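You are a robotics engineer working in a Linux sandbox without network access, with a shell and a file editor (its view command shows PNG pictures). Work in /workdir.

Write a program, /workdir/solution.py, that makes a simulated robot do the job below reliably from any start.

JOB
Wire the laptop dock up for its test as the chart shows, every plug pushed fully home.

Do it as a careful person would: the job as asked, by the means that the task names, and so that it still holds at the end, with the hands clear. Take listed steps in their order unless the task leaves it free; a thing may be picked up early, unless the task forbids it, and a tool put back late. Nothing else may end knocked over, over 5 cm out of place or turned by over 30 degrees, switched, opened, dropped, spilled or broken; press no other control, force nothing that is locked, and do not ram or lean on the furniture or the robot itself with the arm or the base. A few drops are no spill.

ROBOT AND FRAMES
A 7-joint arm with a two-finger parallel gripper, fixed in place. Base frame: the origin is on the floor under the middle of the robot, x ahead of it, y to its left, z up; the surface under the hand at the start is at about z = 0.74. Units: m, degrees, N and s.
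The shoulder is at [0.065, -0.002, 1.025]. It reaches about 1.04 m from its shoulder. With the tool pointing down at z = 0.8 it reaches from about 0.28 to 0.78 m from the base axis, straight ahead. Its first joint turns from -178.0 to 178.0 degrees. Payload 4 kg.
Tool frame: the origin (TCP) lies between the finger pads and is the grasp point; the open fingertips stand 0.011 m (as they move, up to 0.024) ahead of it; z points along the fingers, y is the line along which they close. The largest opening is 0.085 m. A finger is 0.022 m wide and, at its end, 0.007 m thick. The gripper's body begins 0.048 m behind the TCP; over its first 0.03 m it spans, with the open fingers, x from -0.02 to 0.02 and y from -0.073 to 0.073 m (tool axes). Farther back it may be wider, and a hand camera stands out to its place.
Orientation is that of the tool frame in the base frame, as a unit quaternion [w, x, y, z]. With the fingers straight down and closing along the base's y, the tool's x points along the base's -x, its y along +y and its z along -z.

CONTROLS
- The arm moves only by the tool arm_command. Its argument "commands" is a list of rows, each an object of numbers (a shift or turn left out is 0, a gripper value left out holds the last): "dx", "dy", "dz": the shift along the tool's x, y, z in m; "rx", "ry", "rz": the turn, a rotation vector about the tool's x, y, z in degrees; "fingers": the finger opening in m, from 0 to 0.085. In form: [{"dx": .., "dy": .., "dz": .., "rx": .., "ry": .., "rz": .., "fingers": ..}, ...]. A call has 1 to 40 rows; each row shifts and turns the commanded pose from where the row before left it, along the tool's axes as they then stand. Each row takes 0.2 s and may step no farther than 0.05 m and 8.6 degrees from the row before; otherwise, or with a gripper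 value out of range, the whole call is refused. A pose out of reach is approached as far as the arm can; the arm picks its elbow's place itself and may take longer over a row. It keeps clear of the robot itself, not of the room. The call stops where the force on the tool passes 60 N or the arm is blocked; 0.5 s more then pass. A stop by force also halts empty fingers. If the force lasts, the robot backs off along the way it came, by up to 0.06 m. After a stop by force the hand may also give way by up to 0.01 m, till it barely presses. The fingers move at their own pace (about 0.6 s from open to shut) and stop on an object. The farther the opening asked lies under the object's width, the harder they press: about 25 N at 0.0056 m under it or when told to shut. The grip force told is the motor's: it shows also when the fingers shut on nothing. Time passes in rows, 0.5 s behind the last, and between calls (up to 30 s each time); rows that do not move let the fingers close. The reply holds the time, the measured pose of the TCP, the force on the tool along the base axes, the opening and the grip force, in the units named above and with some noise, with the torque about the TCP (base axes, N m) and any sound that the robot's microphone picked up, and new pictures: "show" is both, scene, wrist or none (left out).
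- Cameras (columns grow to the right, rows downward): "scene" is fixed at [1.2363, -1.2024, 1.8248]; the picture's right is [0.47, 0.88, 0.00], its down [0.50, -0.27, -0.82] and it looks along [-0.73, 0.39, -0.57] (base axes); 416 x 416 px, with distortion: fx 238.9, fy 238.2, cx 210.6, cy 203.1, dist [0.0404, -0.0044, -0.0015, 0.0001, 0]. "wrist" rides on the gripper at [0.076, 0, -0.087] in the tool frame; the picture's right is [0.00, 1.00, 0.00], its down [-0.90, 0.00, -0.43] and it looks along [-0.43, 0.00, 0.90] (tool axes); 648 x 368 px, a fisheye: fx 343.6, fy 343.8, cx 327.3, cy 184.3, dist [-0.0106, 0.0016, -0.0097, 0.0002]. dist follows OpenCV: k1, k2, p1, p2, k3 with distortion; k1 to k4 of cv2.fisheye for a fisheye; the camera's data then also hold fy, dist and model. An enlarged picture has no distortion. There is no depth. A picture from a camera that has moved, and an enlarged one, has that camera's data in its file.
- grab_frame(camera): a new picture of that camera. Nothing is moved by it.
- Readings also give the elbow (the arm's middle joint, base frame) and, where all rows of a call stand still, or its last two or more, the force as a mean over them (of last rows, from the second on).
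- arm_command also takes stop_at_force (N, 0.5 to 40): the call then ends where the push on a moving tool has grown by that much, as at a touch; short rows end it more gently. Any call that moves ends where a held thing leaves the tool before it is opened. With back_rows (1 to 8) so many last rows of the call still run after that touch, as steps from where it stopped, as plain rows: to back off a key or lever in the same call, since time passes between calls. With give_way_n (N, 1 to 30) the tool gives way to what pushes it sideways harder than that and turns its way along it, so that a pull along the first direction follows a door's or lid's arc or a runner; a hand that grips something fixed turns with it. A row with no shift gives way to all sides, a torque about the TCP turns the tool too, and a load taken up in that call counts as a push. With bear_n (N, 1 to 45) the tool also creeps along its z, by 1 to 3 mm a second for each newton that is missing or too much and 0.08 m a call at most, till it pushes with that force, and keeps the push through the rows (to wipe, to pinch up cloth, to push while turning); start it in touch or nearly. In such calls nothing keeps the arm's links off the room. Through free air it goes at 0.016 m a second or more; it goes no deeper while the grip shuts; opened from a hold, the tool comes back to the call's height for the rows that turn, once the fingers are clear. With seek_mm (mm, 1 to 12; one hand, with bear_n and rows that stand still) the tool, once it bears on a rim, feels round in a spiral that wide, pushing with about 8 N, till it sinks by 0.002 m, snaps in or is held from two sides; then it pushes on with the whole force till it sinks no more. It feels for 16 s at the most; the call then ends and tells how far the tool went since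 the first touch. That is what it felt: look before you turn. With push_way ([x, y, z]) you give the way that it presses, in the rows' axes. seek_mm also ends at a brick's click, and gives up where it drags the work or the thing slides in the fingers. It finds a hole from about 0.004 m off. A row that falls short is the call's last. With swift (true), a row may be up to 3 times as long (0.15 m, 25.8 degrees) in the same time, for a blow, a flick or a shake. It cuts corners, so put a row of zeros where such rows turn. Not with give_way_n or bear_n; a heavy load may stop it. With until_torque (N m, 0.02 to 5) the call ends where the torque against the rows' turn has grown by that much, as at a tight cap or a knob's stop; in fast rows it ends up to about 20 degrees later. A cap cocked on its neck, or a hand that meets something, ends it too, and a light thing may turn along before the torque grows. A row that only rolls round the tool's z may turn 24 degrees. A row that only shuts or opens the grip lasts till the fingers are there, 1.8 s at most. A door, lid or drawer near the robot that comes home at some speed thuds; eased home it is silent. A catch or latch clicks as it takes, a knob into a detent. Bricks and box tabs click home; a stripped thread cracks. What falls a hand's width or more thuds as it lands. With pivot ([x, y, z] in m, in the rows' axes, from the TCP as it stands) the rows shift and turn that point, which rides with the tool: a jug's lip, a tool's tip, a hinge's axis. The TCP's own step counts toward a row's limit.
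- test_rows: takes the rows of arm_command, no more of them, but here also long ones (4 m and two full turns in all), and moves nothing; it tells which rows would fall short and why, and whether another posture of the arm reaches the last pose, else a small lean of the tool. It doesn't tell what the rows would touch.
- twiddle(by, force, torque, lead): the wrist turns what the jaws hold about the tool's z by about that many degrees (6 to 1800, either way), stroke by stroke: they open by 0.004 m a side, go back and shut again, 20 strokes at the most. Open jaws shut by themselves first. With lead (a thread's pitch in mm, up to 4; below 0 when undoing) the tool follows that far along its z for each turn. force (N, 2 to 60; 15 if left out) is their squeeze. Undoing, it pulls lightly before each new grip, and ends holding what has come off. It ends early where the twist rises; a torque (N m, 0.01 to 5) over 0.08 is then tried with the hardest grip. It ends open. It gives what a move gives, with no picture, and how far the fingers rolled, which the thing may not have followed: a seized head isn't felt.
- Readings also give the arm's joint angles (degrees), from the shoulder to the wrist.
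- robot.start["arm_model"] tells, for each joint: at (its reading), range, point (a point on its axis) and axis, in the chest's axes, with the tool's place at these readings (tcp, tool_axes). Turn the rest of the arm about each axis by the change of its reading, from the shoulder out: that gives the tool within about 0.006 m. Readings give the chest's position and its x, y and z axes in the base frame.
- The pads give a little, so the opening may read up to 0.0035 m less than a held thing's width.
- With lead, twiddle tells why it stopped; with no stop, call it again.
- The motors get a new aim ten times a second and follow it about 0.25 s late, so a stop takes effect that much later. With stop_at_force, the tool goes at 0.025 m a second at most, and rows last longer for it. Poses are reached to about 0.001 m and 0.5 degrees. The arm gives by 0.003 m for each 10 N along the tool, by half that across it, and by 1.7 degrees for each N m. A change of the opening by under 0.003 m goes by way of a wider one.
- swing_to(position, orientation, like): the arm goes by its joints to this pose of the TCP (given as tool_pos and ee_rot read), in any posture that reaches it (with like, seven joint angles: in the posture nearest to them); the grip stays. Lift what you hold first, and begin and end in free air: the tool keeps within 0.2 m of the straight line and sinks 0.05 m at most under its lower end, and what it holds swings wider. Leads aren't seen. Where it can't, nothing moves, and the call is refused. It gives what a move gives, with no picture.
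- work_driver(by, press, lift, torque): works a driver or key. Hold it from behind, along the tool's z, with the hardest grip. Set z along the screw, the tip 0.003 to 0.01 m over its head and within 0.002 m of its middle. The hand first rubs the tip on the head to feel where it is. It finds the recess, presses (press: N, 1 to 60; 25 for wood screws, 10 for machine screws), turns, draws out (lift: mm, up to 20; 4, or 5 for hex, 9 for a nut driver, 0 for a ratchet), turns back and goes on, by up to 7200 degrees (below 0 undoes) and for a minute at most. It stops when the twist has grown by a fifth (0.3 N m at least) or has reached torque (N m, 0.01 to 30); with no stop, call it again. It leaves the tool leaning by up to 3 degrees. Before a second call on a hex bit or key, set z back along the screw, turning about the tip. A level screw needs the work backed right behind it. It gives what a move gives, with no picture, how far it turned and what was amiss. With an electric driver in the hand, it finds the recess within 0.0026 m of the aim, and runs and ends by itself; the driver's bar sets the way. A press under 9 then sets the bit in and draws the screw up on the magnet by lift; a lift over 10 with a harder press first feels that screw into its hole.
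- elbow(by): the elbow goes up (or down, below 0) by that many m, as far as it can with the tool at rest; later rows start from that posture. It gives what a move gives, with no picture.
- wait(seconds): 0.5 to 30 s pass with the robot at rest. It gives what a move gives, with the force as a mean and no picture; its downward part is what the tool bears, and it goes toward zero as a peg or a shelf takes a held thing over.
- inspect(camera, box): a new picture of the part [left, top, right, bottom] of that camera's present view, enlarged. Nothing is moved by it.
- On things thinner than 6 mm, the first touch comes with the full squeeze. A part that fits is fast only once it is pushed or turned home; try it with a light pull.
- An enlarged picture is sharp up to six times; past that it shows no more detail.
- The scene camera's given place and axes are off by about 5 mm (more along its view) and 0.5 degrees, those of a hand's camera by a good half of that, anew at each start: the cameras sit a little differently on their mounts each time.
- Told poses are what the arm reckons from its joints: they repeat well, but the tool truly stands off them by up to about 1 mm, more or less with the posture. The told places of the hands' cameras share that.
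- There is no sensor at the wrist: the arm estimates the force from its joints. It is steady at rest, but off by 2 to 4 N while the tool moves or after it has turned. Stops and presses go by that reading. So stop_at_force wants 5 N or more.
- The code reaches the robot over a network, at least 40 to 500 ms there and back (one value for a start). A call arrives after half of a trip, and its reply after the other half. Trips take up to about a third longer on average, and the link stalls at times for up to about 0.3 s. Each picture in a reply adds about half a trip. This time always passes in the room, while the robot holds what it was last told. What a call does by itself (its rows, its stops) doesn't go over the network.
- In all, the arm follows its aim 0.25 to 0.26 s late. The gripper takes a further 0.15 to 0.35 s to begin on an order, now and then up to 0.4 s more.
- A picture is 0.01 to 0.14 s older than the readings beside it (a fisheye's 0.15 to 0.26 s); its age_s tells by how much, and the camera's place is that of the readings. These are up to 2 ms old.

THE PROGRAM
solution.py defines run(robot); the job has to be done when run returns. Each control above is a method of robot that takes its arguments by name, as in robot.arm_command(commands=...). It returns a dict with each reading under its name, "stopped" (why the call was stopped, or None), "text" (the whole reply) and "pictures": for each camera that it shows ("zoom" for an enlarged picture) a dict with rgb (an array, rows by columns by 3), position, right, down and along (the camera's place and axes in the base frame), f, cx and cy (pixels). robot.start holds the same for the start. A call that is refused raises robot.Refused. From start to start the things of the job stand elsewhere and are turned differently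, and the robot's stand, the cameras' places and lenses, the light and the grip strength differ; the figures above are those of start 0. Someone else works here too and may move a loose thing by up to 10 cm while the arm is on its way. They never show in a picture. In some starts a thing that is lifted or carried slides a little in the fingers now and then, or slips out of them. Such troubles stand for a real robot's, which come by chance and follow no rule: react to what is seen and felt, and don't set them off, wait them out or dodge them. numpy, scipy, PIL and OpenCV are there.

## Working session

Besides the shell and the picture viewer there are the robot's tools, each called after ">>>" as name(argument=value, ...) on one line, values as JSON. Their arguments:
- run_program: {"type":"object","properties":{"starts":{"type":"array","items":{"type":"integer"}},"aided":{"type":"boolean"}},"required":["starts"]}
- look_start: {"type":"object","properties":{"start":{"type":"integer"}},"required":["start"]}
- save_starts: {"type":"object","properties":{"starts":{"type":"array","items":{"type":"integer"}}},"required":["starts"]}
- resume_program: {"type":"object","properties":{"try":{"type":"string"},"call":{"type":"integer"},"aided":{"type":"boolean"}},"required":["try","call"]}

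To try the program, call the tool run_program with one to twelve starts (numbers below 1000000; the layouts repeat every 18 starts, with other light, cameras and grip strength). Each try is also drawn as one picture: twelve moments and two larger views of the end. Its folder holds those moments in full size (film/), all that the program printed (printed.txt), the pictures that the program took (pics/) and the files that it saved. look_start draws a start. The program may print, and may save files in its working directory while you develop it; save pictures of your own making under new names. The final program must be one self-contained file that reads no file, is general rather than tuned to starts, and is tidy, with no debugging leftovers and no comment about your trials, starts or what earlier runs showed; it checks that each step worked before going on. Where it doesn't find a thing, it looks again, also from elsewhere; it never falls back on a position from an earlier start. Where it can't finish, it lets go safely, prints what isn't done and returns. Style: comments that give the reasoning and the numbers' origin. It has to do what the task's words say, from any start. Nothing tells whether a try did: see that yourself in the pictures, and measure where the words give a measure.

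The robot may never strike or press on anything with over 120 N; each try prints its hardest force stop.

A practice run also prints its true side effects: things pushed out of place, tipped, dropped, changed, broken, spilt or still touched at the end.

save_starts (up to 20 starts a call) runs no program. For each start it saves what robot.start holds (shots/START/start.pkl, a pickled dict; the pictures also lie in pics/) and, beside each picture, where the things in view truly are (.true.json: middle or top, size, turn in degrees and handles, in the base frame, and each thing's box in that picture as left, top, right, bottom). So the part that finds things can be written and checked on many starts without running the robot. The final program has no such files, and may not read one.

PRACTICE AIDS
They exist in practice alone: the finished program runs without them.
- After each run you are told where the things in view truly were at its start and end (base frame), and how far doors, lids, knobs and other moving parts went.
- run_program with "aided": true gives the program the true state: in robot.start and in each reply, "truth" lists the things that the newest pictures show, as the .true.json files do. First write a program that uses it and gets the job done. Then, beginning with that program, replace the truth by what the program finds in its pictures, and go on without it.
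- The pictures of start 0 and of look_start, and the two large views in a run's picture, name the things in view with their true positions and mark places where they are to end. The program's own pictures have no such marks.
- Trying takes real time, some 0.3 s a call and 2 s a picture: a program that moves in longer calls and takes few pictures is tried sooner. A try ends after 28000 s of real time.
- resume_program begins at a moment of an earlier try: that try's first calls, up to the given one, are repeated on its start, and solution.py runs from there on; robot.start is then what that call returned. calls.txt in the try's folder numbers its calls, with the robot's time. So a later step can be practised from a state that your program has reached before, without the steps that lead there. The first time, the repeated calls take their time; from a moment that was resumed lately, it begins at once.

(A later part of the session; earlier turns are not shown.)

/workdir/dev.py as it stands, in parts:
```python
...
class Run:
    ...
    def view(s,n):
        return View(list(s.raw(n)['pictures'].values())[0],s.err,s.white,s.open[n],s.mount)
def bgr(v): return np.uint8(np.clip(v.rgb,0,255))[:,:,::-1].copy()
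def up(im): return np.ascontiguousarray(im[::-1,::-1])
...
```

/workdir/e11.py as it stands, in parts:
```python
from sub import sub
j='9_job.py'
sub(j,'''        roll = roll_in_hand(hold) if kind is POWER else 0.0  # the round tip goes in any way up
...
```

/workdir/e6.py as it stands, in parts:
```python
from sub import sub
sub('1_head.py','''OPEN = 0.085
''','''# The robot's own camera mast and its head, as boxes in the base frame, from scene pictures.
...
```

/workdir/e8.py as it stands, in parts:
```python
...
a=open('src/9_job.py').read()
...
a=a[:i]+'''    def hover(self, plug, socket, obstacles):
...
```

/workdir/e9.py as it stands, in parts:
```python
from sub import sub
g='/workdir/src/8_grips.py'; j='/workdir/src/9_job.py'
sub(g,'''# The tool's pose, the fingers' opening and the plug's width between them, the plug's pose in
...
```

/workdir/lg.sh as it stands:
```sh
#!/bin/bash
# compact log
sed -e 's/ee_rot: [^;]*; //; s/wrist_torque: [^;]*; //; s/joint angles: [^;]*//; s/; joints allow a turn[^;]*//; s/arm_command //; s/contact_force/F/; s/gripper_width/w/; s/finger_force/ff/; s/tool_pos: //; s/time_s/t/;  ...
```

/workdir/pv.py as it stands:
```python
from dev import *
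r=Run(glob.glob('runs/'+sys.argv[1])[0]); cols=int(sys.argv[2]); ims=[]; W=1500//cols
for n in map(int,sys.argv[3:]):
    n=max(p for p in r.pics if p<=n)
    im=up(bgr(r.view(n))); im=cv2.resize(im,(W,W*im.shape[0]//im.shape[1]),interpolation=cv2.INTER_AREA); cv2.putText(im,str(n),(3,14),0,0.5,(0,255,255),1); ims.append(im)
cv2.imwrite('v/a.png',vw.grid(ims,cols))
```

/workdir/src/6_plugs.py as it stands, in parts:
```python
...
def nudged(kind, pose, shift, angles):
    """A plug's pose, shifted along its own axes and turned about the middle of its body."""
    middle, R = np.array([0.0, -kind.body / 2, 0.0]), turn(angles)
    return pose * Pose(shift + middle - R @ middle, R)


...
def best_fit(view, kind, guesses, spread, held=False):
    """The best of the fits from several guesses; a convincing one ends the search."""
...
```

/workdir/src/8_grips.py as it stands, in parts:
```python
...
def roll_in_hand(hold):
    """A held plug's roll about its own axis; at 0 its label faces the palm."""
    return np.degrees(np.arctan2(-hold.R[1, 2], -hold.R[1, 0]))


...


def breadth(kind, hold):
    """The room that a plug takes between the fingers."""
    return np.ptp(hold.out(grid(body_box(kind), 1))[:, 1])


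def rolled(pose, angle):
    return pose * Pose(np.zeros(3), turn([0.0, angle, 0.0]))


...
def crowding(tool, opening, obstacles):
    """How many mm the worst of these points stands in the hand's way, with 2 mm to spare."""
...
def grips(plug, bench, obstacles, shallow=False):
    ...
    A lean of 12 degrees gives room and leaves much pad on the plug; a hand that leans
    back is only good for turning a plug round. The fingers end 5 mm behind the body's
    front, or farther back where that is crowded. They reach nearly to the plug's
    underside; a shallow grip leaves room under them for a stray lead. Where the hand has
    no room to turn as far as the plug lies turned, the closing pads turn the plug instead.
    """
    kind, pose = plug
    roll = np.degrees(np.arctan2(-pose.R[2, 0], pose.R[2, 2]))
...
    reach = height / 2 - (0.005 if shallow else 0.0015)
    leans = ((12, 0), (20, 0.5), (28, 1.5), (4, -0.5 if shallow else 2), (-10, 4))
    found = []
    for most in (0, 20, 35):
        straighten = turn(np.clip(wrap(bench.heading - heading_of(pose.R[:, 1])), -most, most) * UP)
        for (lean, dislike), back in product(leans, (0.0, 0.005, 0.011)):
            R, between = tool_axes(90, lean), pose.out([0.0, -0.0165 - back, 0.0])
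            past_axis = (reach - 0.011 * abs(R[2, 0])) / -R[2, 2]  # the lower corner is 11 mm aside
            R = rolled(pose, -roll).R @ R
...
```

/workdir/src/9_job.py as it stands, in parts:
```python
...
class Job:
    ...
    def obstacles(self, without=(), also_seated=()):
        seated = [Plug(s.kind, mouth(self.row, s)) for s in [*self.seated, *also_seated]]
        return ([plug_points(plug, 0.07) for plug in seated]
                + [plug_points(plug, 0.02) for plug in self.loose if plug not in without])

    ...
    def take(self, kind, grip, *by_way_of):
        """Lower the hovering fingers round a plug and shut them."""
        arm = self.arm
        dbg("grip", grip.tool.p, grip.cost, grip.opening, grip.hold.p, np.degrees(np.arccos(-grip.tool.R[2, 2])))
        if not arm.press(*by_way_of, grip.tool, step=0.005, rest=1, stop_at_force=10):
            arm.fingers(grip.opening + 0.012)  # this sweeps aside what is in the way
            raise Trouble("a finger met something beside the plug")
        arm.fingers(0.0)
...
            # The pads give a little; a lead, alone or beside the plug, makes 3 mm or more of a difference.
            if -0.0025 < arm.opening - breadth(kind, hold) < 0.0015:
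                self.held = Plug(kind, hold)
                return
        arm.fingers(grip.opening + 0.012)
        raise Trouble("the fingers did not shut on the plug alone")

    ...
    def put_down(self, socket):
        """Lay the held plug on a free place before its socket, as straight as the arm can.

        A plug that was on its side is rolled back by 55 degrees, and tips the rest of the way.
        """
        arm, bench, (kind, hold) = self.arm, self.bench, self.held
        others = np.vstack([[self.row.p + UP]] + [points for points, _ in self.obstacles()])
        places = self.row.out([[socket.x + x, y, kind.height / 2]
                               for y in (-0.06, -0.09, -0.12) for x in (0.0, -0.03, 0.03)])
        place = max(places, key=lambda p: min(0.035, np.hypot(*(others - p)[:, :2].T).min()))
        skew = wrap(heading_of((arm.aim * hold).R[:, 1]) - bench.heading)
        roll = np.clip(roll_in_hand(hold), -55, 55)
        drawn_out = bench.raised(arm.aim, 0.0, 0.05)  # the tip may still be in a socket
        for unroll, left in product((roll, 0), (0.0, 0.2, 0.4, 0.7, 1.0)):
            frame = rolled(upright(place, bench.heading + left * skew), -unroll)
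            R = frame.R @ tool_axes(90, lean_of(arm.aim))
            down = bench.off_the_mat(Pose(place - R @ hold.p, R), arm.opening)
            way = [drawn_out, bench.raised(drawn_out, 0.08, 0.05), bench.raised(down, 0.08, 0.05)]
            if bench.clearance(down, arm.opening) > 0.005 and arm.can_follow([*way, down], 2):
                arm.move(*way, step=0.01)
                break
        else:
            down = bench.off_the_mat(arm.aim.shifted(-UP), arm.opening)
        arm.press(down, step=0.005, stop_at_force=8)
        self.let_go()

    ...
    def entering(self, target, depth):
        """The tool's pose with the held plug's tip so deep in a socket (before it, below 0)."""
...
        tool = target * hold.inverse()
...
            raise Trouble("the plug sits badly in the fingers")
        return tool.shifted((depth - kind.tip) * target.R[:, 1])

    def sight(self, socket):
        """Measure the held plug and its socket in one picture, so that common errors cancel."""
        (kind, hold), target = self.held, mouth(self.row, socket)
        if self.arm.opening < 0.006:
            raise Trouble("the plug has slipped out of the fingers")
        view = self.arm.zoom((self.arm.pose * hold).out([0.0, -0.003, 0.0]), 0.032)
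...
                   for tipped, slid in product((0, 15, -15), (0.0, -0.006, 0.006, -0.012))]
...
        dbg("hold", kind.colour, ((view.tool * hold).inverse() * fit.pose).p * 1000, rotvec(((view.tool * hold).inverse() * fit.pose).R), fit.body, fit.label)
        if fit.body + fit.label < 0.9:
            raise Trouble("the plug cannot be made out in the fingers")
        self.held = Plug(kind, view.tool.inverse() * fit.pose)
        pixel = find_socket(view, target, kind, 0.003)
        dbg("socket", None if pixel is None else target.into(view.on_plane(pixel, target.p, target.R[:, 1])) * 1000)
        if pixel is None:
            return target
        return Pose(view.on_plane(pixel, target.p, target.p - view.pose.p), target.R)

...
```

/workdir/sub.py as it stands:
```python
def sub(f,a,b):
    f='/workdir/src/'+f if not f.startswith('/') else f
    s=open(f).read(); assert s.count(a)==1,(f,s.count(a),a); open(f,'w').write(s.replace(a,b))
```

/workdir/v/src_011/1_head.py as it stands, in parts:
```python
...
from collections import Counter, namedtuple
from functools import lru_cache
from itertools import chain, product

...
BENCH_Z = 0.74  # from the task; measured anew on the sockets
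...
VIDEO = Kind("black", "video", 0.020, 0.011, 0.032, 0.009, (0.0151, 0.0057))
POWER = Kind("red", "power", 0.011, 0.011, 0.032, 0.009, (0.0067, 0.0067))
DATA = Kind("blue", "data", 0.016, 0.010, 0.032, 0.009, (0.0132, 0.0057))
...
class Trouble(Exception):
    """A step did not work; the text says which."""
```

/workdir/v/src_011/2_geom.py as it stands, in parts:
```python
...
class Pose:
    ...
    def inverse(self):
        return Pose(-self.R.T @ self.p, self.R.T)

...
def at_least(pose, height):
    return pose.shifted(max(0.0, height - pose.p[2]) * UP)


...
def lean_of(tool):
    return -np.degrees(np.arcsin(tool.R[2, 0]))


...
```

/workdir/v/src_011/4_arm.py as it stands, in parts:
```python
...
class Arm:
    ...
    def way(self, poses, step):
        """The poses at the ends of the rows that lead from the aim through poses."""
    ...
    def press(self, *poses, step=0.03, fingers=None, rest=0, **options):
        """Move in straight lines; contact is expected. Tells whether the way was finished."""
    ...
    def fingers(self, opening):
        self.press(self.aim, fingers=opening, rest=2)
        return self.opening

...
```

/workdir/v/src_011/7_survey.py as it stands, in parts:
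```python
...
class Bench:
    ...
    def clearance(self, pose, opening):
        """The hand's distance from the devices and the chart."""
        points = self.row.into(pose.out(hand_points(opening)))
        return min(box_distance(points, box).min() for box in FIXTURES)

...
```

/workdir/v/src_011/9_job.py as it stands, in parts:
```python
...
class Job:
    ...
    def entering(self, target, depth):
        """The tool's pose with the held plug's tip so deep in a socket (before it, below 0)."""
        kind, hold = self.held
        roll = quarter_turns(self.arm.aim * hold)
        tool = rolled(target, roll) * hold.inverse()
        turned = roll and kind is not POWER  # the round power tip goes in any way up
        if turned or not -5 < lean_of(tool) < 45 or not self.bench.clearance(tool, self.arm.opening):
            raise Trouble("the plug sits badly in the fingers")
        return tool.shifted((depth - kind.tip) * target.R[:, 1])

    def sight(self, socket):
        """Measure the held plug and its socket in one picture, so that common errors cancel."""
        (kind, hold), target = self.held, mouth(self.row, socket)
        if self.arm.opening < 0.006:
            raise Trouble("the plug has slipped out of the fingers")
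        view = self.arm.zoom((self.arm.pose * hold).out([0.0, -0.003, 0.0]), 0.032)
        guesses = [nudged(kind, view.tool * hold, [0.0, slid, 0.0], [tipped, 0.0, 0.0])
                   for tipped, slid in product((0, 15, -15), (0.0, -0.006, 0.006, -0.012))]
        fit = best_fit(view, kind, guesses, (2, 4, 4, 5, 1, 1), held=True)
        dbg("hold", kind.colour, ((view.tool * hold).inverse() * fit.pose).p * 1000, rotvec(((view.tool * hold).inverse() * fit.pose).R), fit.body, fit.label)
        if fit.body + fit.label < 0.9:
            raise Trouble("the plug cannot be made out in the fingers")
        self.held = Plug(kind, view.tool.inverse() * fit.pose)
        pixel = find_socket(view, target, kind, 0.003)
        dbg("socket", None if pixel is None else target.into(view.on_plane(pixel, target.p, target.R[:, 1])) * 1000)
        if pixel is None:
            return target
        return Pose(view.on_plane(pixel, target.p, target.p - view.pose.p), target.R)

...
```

```bash
cd /workdir && ./lg.sh runs/017_start28 200 | grep -A28 -m1 "close red" | cut -c1-190; n=$(grep -m1 "] hold red" runs/017_start28/log.txt | sed 's/# \[\([0-9]*\).*/\1/'); python3 pv.py 017_start28 3 $((n-7)) $n $((n+9))
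```

```text
# [32] close red [0.6294 0.1274 0.7451] [ 0.2908 -0.1209  0.0049] [  2.977  -36.574    6.0427] 0.9906 1.0
33 rows=1 {} :: t: 405.8; [0.605, 0.0966, 0.8375]; F: [-6.4, -1.4, -1.6]; w: 0.0243; ff: 0.0; 
# [33] leads [] 0.0 0.0 True
# [33] grip [0.6148 0.1089 0.7692] 0.0 0.0244 [-0.0161  0.      0.026 ] 12.9105
34 rows=18 {'stop_at_force': 10} :: t: 410.0; [0.6149, 0.1094, 0.7689]; F: [1.0, -0.8, 0.1]; mean force: [1.31, -0.76, 0.21]; w: 0.0243; ff: 0.0; 
35 rows=3 {} :: t: 411.6; [0.6149, 0.1094, 0.7689]; F: [1.1, -0.6, 0.0]; mean force: [1.14, -0.6, -0.1]; w: 0.0111; ff: 27.6; 
36 rows=7 {} :: t: 413.9; [0.6064, 0.0997, 0.8216]; F: [0.9, -1.0, -1.0]; w: 0.0111; ff: 27.8; 
37 rows=8 {} :: t: 416.2; [0.6847, 0.1442, 0.8227]; F: [0.8, -0.2, -0.8]; w: 0.0111; ff: 28.0; 
38 rows=5 {} :: t: 417.9; [0.6875, 0.1471, 0.8038]; F: [1.5, -0.1, 0.1]; mean force: [1.86, 0.06, 0.21]; w: 0.0111; ff: 27.4; 
39 inspect rows=0 {'camera': 'wrist', 'box': [251, 190, 399, 338]} :: 3.99 times
# [39] hold red [-0.0161 -1.6691  0.0363] [ 0.0106  0.0709 -0.178 ] 1.0 1.0
# [39] socket [-0.1664  0.      0.889 ]
40 rows=5 {} :: t: 419.9; [0.7007, 0.1592, 0.804]; F: [-0.3, -0.2, -0.9]; w: 0.0111; ff: 27.8; 
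41 rows=11 {'stop_at_force': 30} :: t: 422.7; [0.706, 0.1658, 0.8048]; F: [-8.1, -5.3, 4.4]; mean force: [-8.02, -5.16, 4.25]; w: 0.0111; ff: 28.1; 
# [41] push 0.009 [-0.2913  4.3513  0.3193] [ 1.9972  9.3251 -4.25  ] 
42 rows=8 {'stop_at_force': 30} :: t: 424.9; [0.7092, 0.1689, 0.8049]; F: [-15.3, -8.5, 6.9]; mean force: [-15.32, -8.34, 6.86]; w: 0.0111; ff: 27.4; ; heard: snap
# [42] push 0.017 [-0.2117  8.6835  0.3123] [ 4.8904 16.7434 -6.86  ] snap
43 rows=3 {} :: t: 426.1; [0.7092, 0.1688, 0.8048]; F: [-0.6, 0.0, 0.0]; w: 0.0111; ff: 27.9; 
44 rows=3 {} :: t: 427.8; [0.7092, 0.1687, 0.8048]; F: [-0.2, 0.2, -0.6]; mean force: [-0.49, -0.03, -0.24]; w: 0.0201; ff: 0.1; 
45 rows=5 {} :: t: 429.4; [0.7025, 0.1613, 0.8534]; F: [-0.3, 0.8, -0.9]; w: 0.0201; ff: 0.0; 
46 rows=8 {} :: t: 431.6; [0.7243, 0.183, 0.9073]; F: [0.3, -0.3, 0.3]; w: 0.0849; ff: 0.1; 
47 inspect rows=0 {'camera': 'wrist', 'box': [265, 68, 387, 190]} :: 5.04 times
# [47] seat supply 19 V [-0.2785  1.6783 -0.1806] 1.0 1.0
48 rows=12 {} :: t: 435.0; [0.5511, 0.2309, 0.9518]; F: [1.1, 1.7, 0.3]; mean force: [0.83, 1.51, -0.37]; w: 0.0849; ff: 0.1; 
49 grab_frame rows=0 {'camera': 'wrist'} :: taken
# [49] loose [('black', 2.23, [-0.03, -0.123], -43), ('black', 1.5, [0.382, -0.246], -91), ('red', 2.63, [0.049, -0.151], 2)]
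50 rows=16 {} :: t: 439.6; [0.3199, 0.4633, 0.9522]; F: [0.3, -0.7, -0.1]; mean force: [-0.05, -0.21, -0.63]; w: 0.0849; ff: 0.0; 
51 grab_frame rows=0 {'camera': 'wrist'} :: taken
# [51] loose [('black', 3.13, [-0.03, -0.123], -44), ('black', 2.95, [-0.262, -0.091], -76), ('red', 2.63, [0.049, -0.151], 2)]
```

View /workdir/v/a.png

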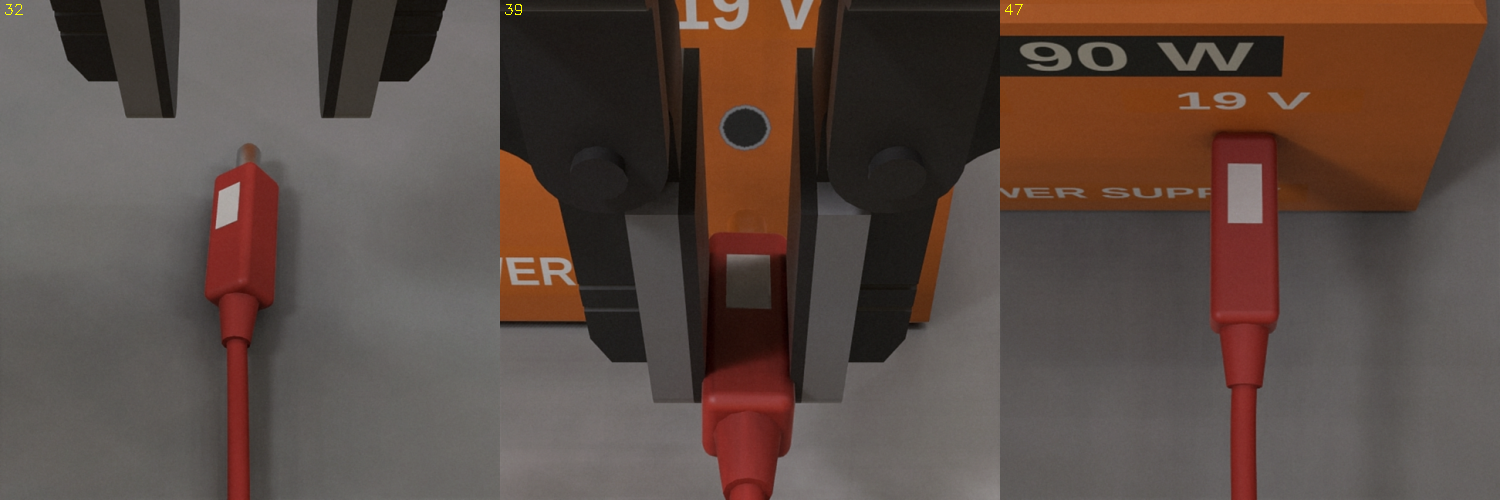

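```bash
cd /workdir && cat > e12.py <<'E'
from sub import sub
j='9_job.py'; g='8_grips.py'
sub(j,'''        (kind, hold), opening = self.held, self.arm.opening
        tool = target * hold.inverse()
        from_above = tool.R[2, 2] < -0.7 and lean_of(tool) > -5
        neighbours = self.obstacles(without=self.loose)
        if not (from_above and self.bench.clearance(tool, opening) and crowding(tool, opening, neighbours) < 3):
            raise Trouble("the plug sits badly in the fingers")
''','''        kind, hold = self.held
        tool = target * hold.inverse()
        square = abs(roll_in_hand(hold)) < 10 and -5 < lean_of(tool) < 45
        if not square or not self.bench.clearance(tool, self.arm.opening):
            raise Trouble("the plug sits badly in the fingers")
''')
sub(j,'''        askew = off_square(roll_in_hand(hold))
        square = rolled(hold, -askew)
        on_edge = self.arm.opening > breadth(kind, square) + 0.0012
        guesses = [nudged(kind, view.tool * square, [0.0, slid, 0.0], [tipped, on_edge * askew, 0.0])
                   for tipped, slid in product((0, 15, -15), (0.0, -0.006, 0.006, -0.012))]
        fit = best_fit(view, kind, guesses, (2, 4, 4, 5, 8, 3) if on_edge else (2, 4, 4, 5, 1, 1), held=True)
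''','''        guesses = [nudged(kind, view.tool * hold, [0.0, slid, 0.0], [tipped, 0.0, 0.0])
                   for tipped, slid in product((0, 15, -15), (0.0, -0.006, 0.006, -0.012))]
        fit = best_fit(view, kind, guesses, (2, 4, 4, 5, 1, 1), held=True)
''')
sub(g,'''def off_square(roll):
    return roll - 90 * round(roll / 90)


''','')
sub(g,'''    askew, on_side = off_square(roll), round(roll / 90) % 2
    width, height = (kind.height, kind.width) if on_side else (kind.width, kind.height)
''','''    quarters = round(roll / 90)
    askew = roll - 90 * quarters
    width, height = (kind.height, kind.width) if quarters % 2 else (kind.width, kind.height)
''')
sub(j,'''        A plug that was on its side is rolled back by 55 degrees, and tips the rest of the way.
''','''        A plug that lay rolled is rolled back by up to 55 degrees, and tips the rest of the way.
''')
sub(j,'''        # A plug that lay rolled by 30 degrees or so stays that way, clamped by two edges.
        for hold in (grip.hold, rolled(grip.hold, grip.askew)):
            # The pads give a little; a lead, alone or beside the plug, makes 3 mm or more of a difference.
''','''        # A plug that lay rolled by 30 degrees or so may stay that way, clamped by two edges.
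        # The pads give a little; a lead, alone or beside the plug, makes 3 mm of a difference.
        for hold in (grip.hold, rolled(grip.hold, grip.askew)):
''')
E
python3 e12.py; sed -n '/^def run/,$p' src/9_job.py; grep -n "def guarded" -A20 src/9_job.py
```

```text
def run(robot):
    arm = Arm(robot)
    bench, job = Bench(arm), None
    try:
        bench.find()
        job = Job(arm, bench, bench.wanted_sockets())
        job.wire()
        bench.look_down(bench.row.out([0.0, -0.06, 0.0]), 0.36)  # the hand ends well clear
    except Trouble as trouble:
        print(f"Stopped: {trouble}.")
    if arm.opening < 0.03:  # let go of whatever is held, gently and where it is
        arm.fingers(arm.opening + 0.009)
    arm.press(at_least(arm.aim, BENCH_Z + 0.2), step=0.015)
    if job and not job.todo:
        print("All eight plugs are home.")
    else:
        print("Not done:", ", ".join(socket.name for socket in job.todo) if job else "all plugs")
290:    def guarded(self, step, socket, *arguments):
291-        """Do a step. After trouble, say what it was and end with an empty hand."""
292-        try:
293-            return step(*arguments)
294-        except Trouble as trouble:
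295-            print(f"{socket.name if socket else 'Looking for plugs'}: {trouble}.")
296-            dbg("TROUBLE", socket and socket.name, trouble)
297-            self.failures[socket] += 1
298-        try:
299-            if self.held and self.arm.opening > 0.006:
300-                self.put_down(socket)
301-            else:
302-                self.let_go()
303-        except Trouble as trouble:
304-            print(f"While letting go: {trouble}.")
305-            self.let_go()
306-
307-    def next_plug(self):
308-        self.look_over()
309-        return self.choose()
310-
```

```bash
cd /workdir && n=$(grep -m1 "] chart" runs/010_start15/log.txt | sed 's/# \[\([0-9]*\).*/\1/'); python3 -c "
from dev import *
r=Run('runs/010_start15'); im=up(bgr(r.view($n))); cv2.imwrite('v/a.png',cv2.resize(im,None,fx=1.6,fy=1.6,interpolation=cv2.INTER_CUBIC))"
```

```text
(no output)
```

View /workdir/v/a.png

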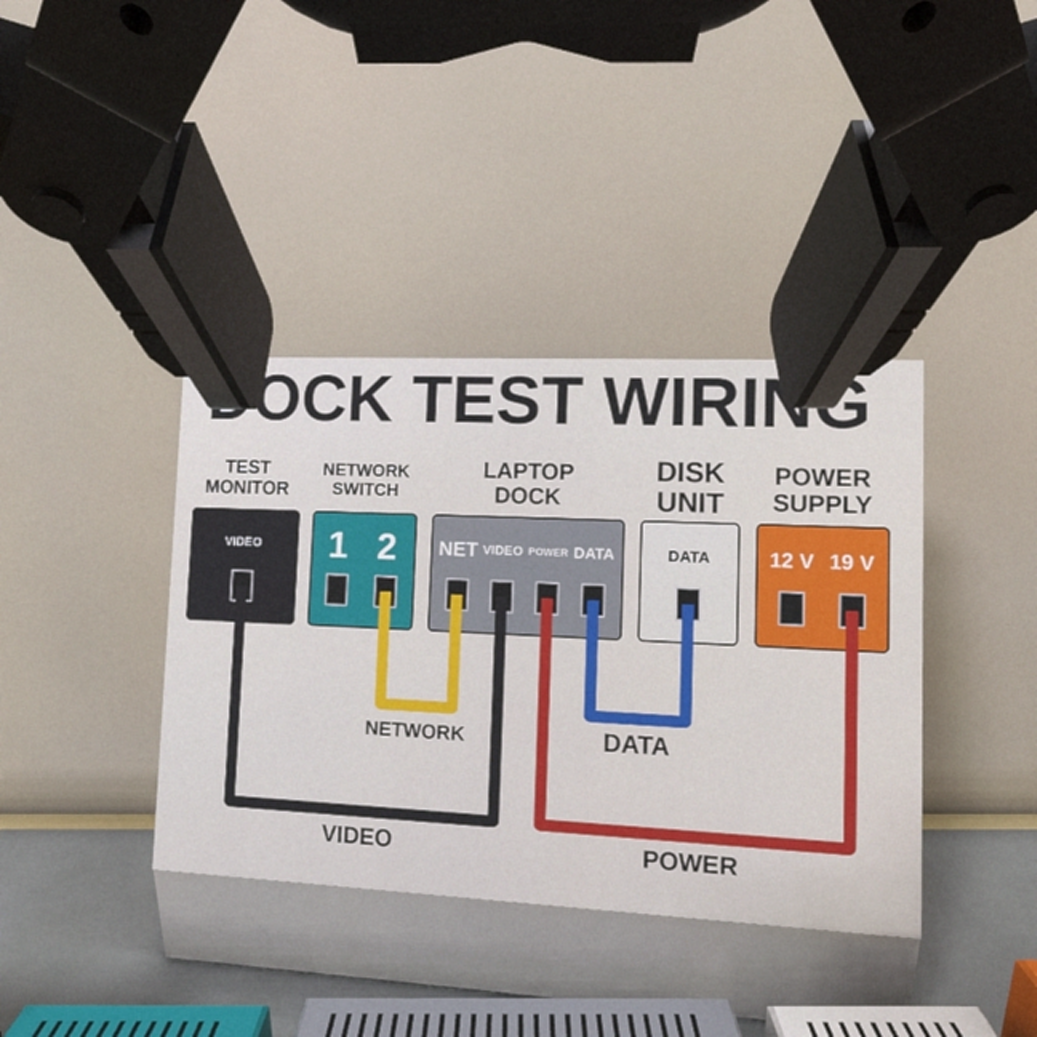

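```bash
cd /workdir && cat > e13.py <<'E'
from sub import sub
j='9_job.py'
sub(j,'''        print(f"Stopped: {trouble}.")
    if arm.opening < 0.03:  # let go of whatever is held, gently and where it is
        arm.fingers(arm.opening + 0.009)
    arm.press(at_least(arm.aim, BENCH_Z + 0.2), step=0.015)
''','''        print(f"Stopped: {trouble}.")
        with suppress(Trouble):  # let go of whatever is held, gently and where it is
            arm.fingers(arm.opening + 0.009)
            arm.press(at_least(arm.aim, BENCH_Z + 0.2), step=0.015)
''')
sub('1_head.py','''from functools import lru_cache
''','''from contextlib import suppress
from functools import lru_cache
''')
E
python3 e13.py; cat > plan2.py <<'E'
import random
random.seed(5)
ALL=["dock NET","switch 2","dock DATA","disk DATA","dock VIDEO","monitor VIDEO","dock POWER","supply 19 V"]
def f():
    u=random.random(); U=lambda a,b:round(random.uniform(a,b),3)
    if u<0.5: return ("throw",U(-0.06,0.06),U(-0.03,0.05),round(U(-70,70)),round(U(-50,50)))
    if u<0.75: return ("front",)
    if u<0.85: return ("lift",)
    if u<0.93: return ("grip",U(-0.01,0.006),U(0,0.003),round(U(-15,15)))
    return ("pull",U(0.002,0.007))
PLAN={k:{s:[f()] for s in ALL if random.random()<0.7} for k in (0,1,2,3,4,5,6,7,8,9,11,13)}
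E
python3 mkfaults.py plan2.py && ./build.sh faults.py
```

```text
(no output)
```

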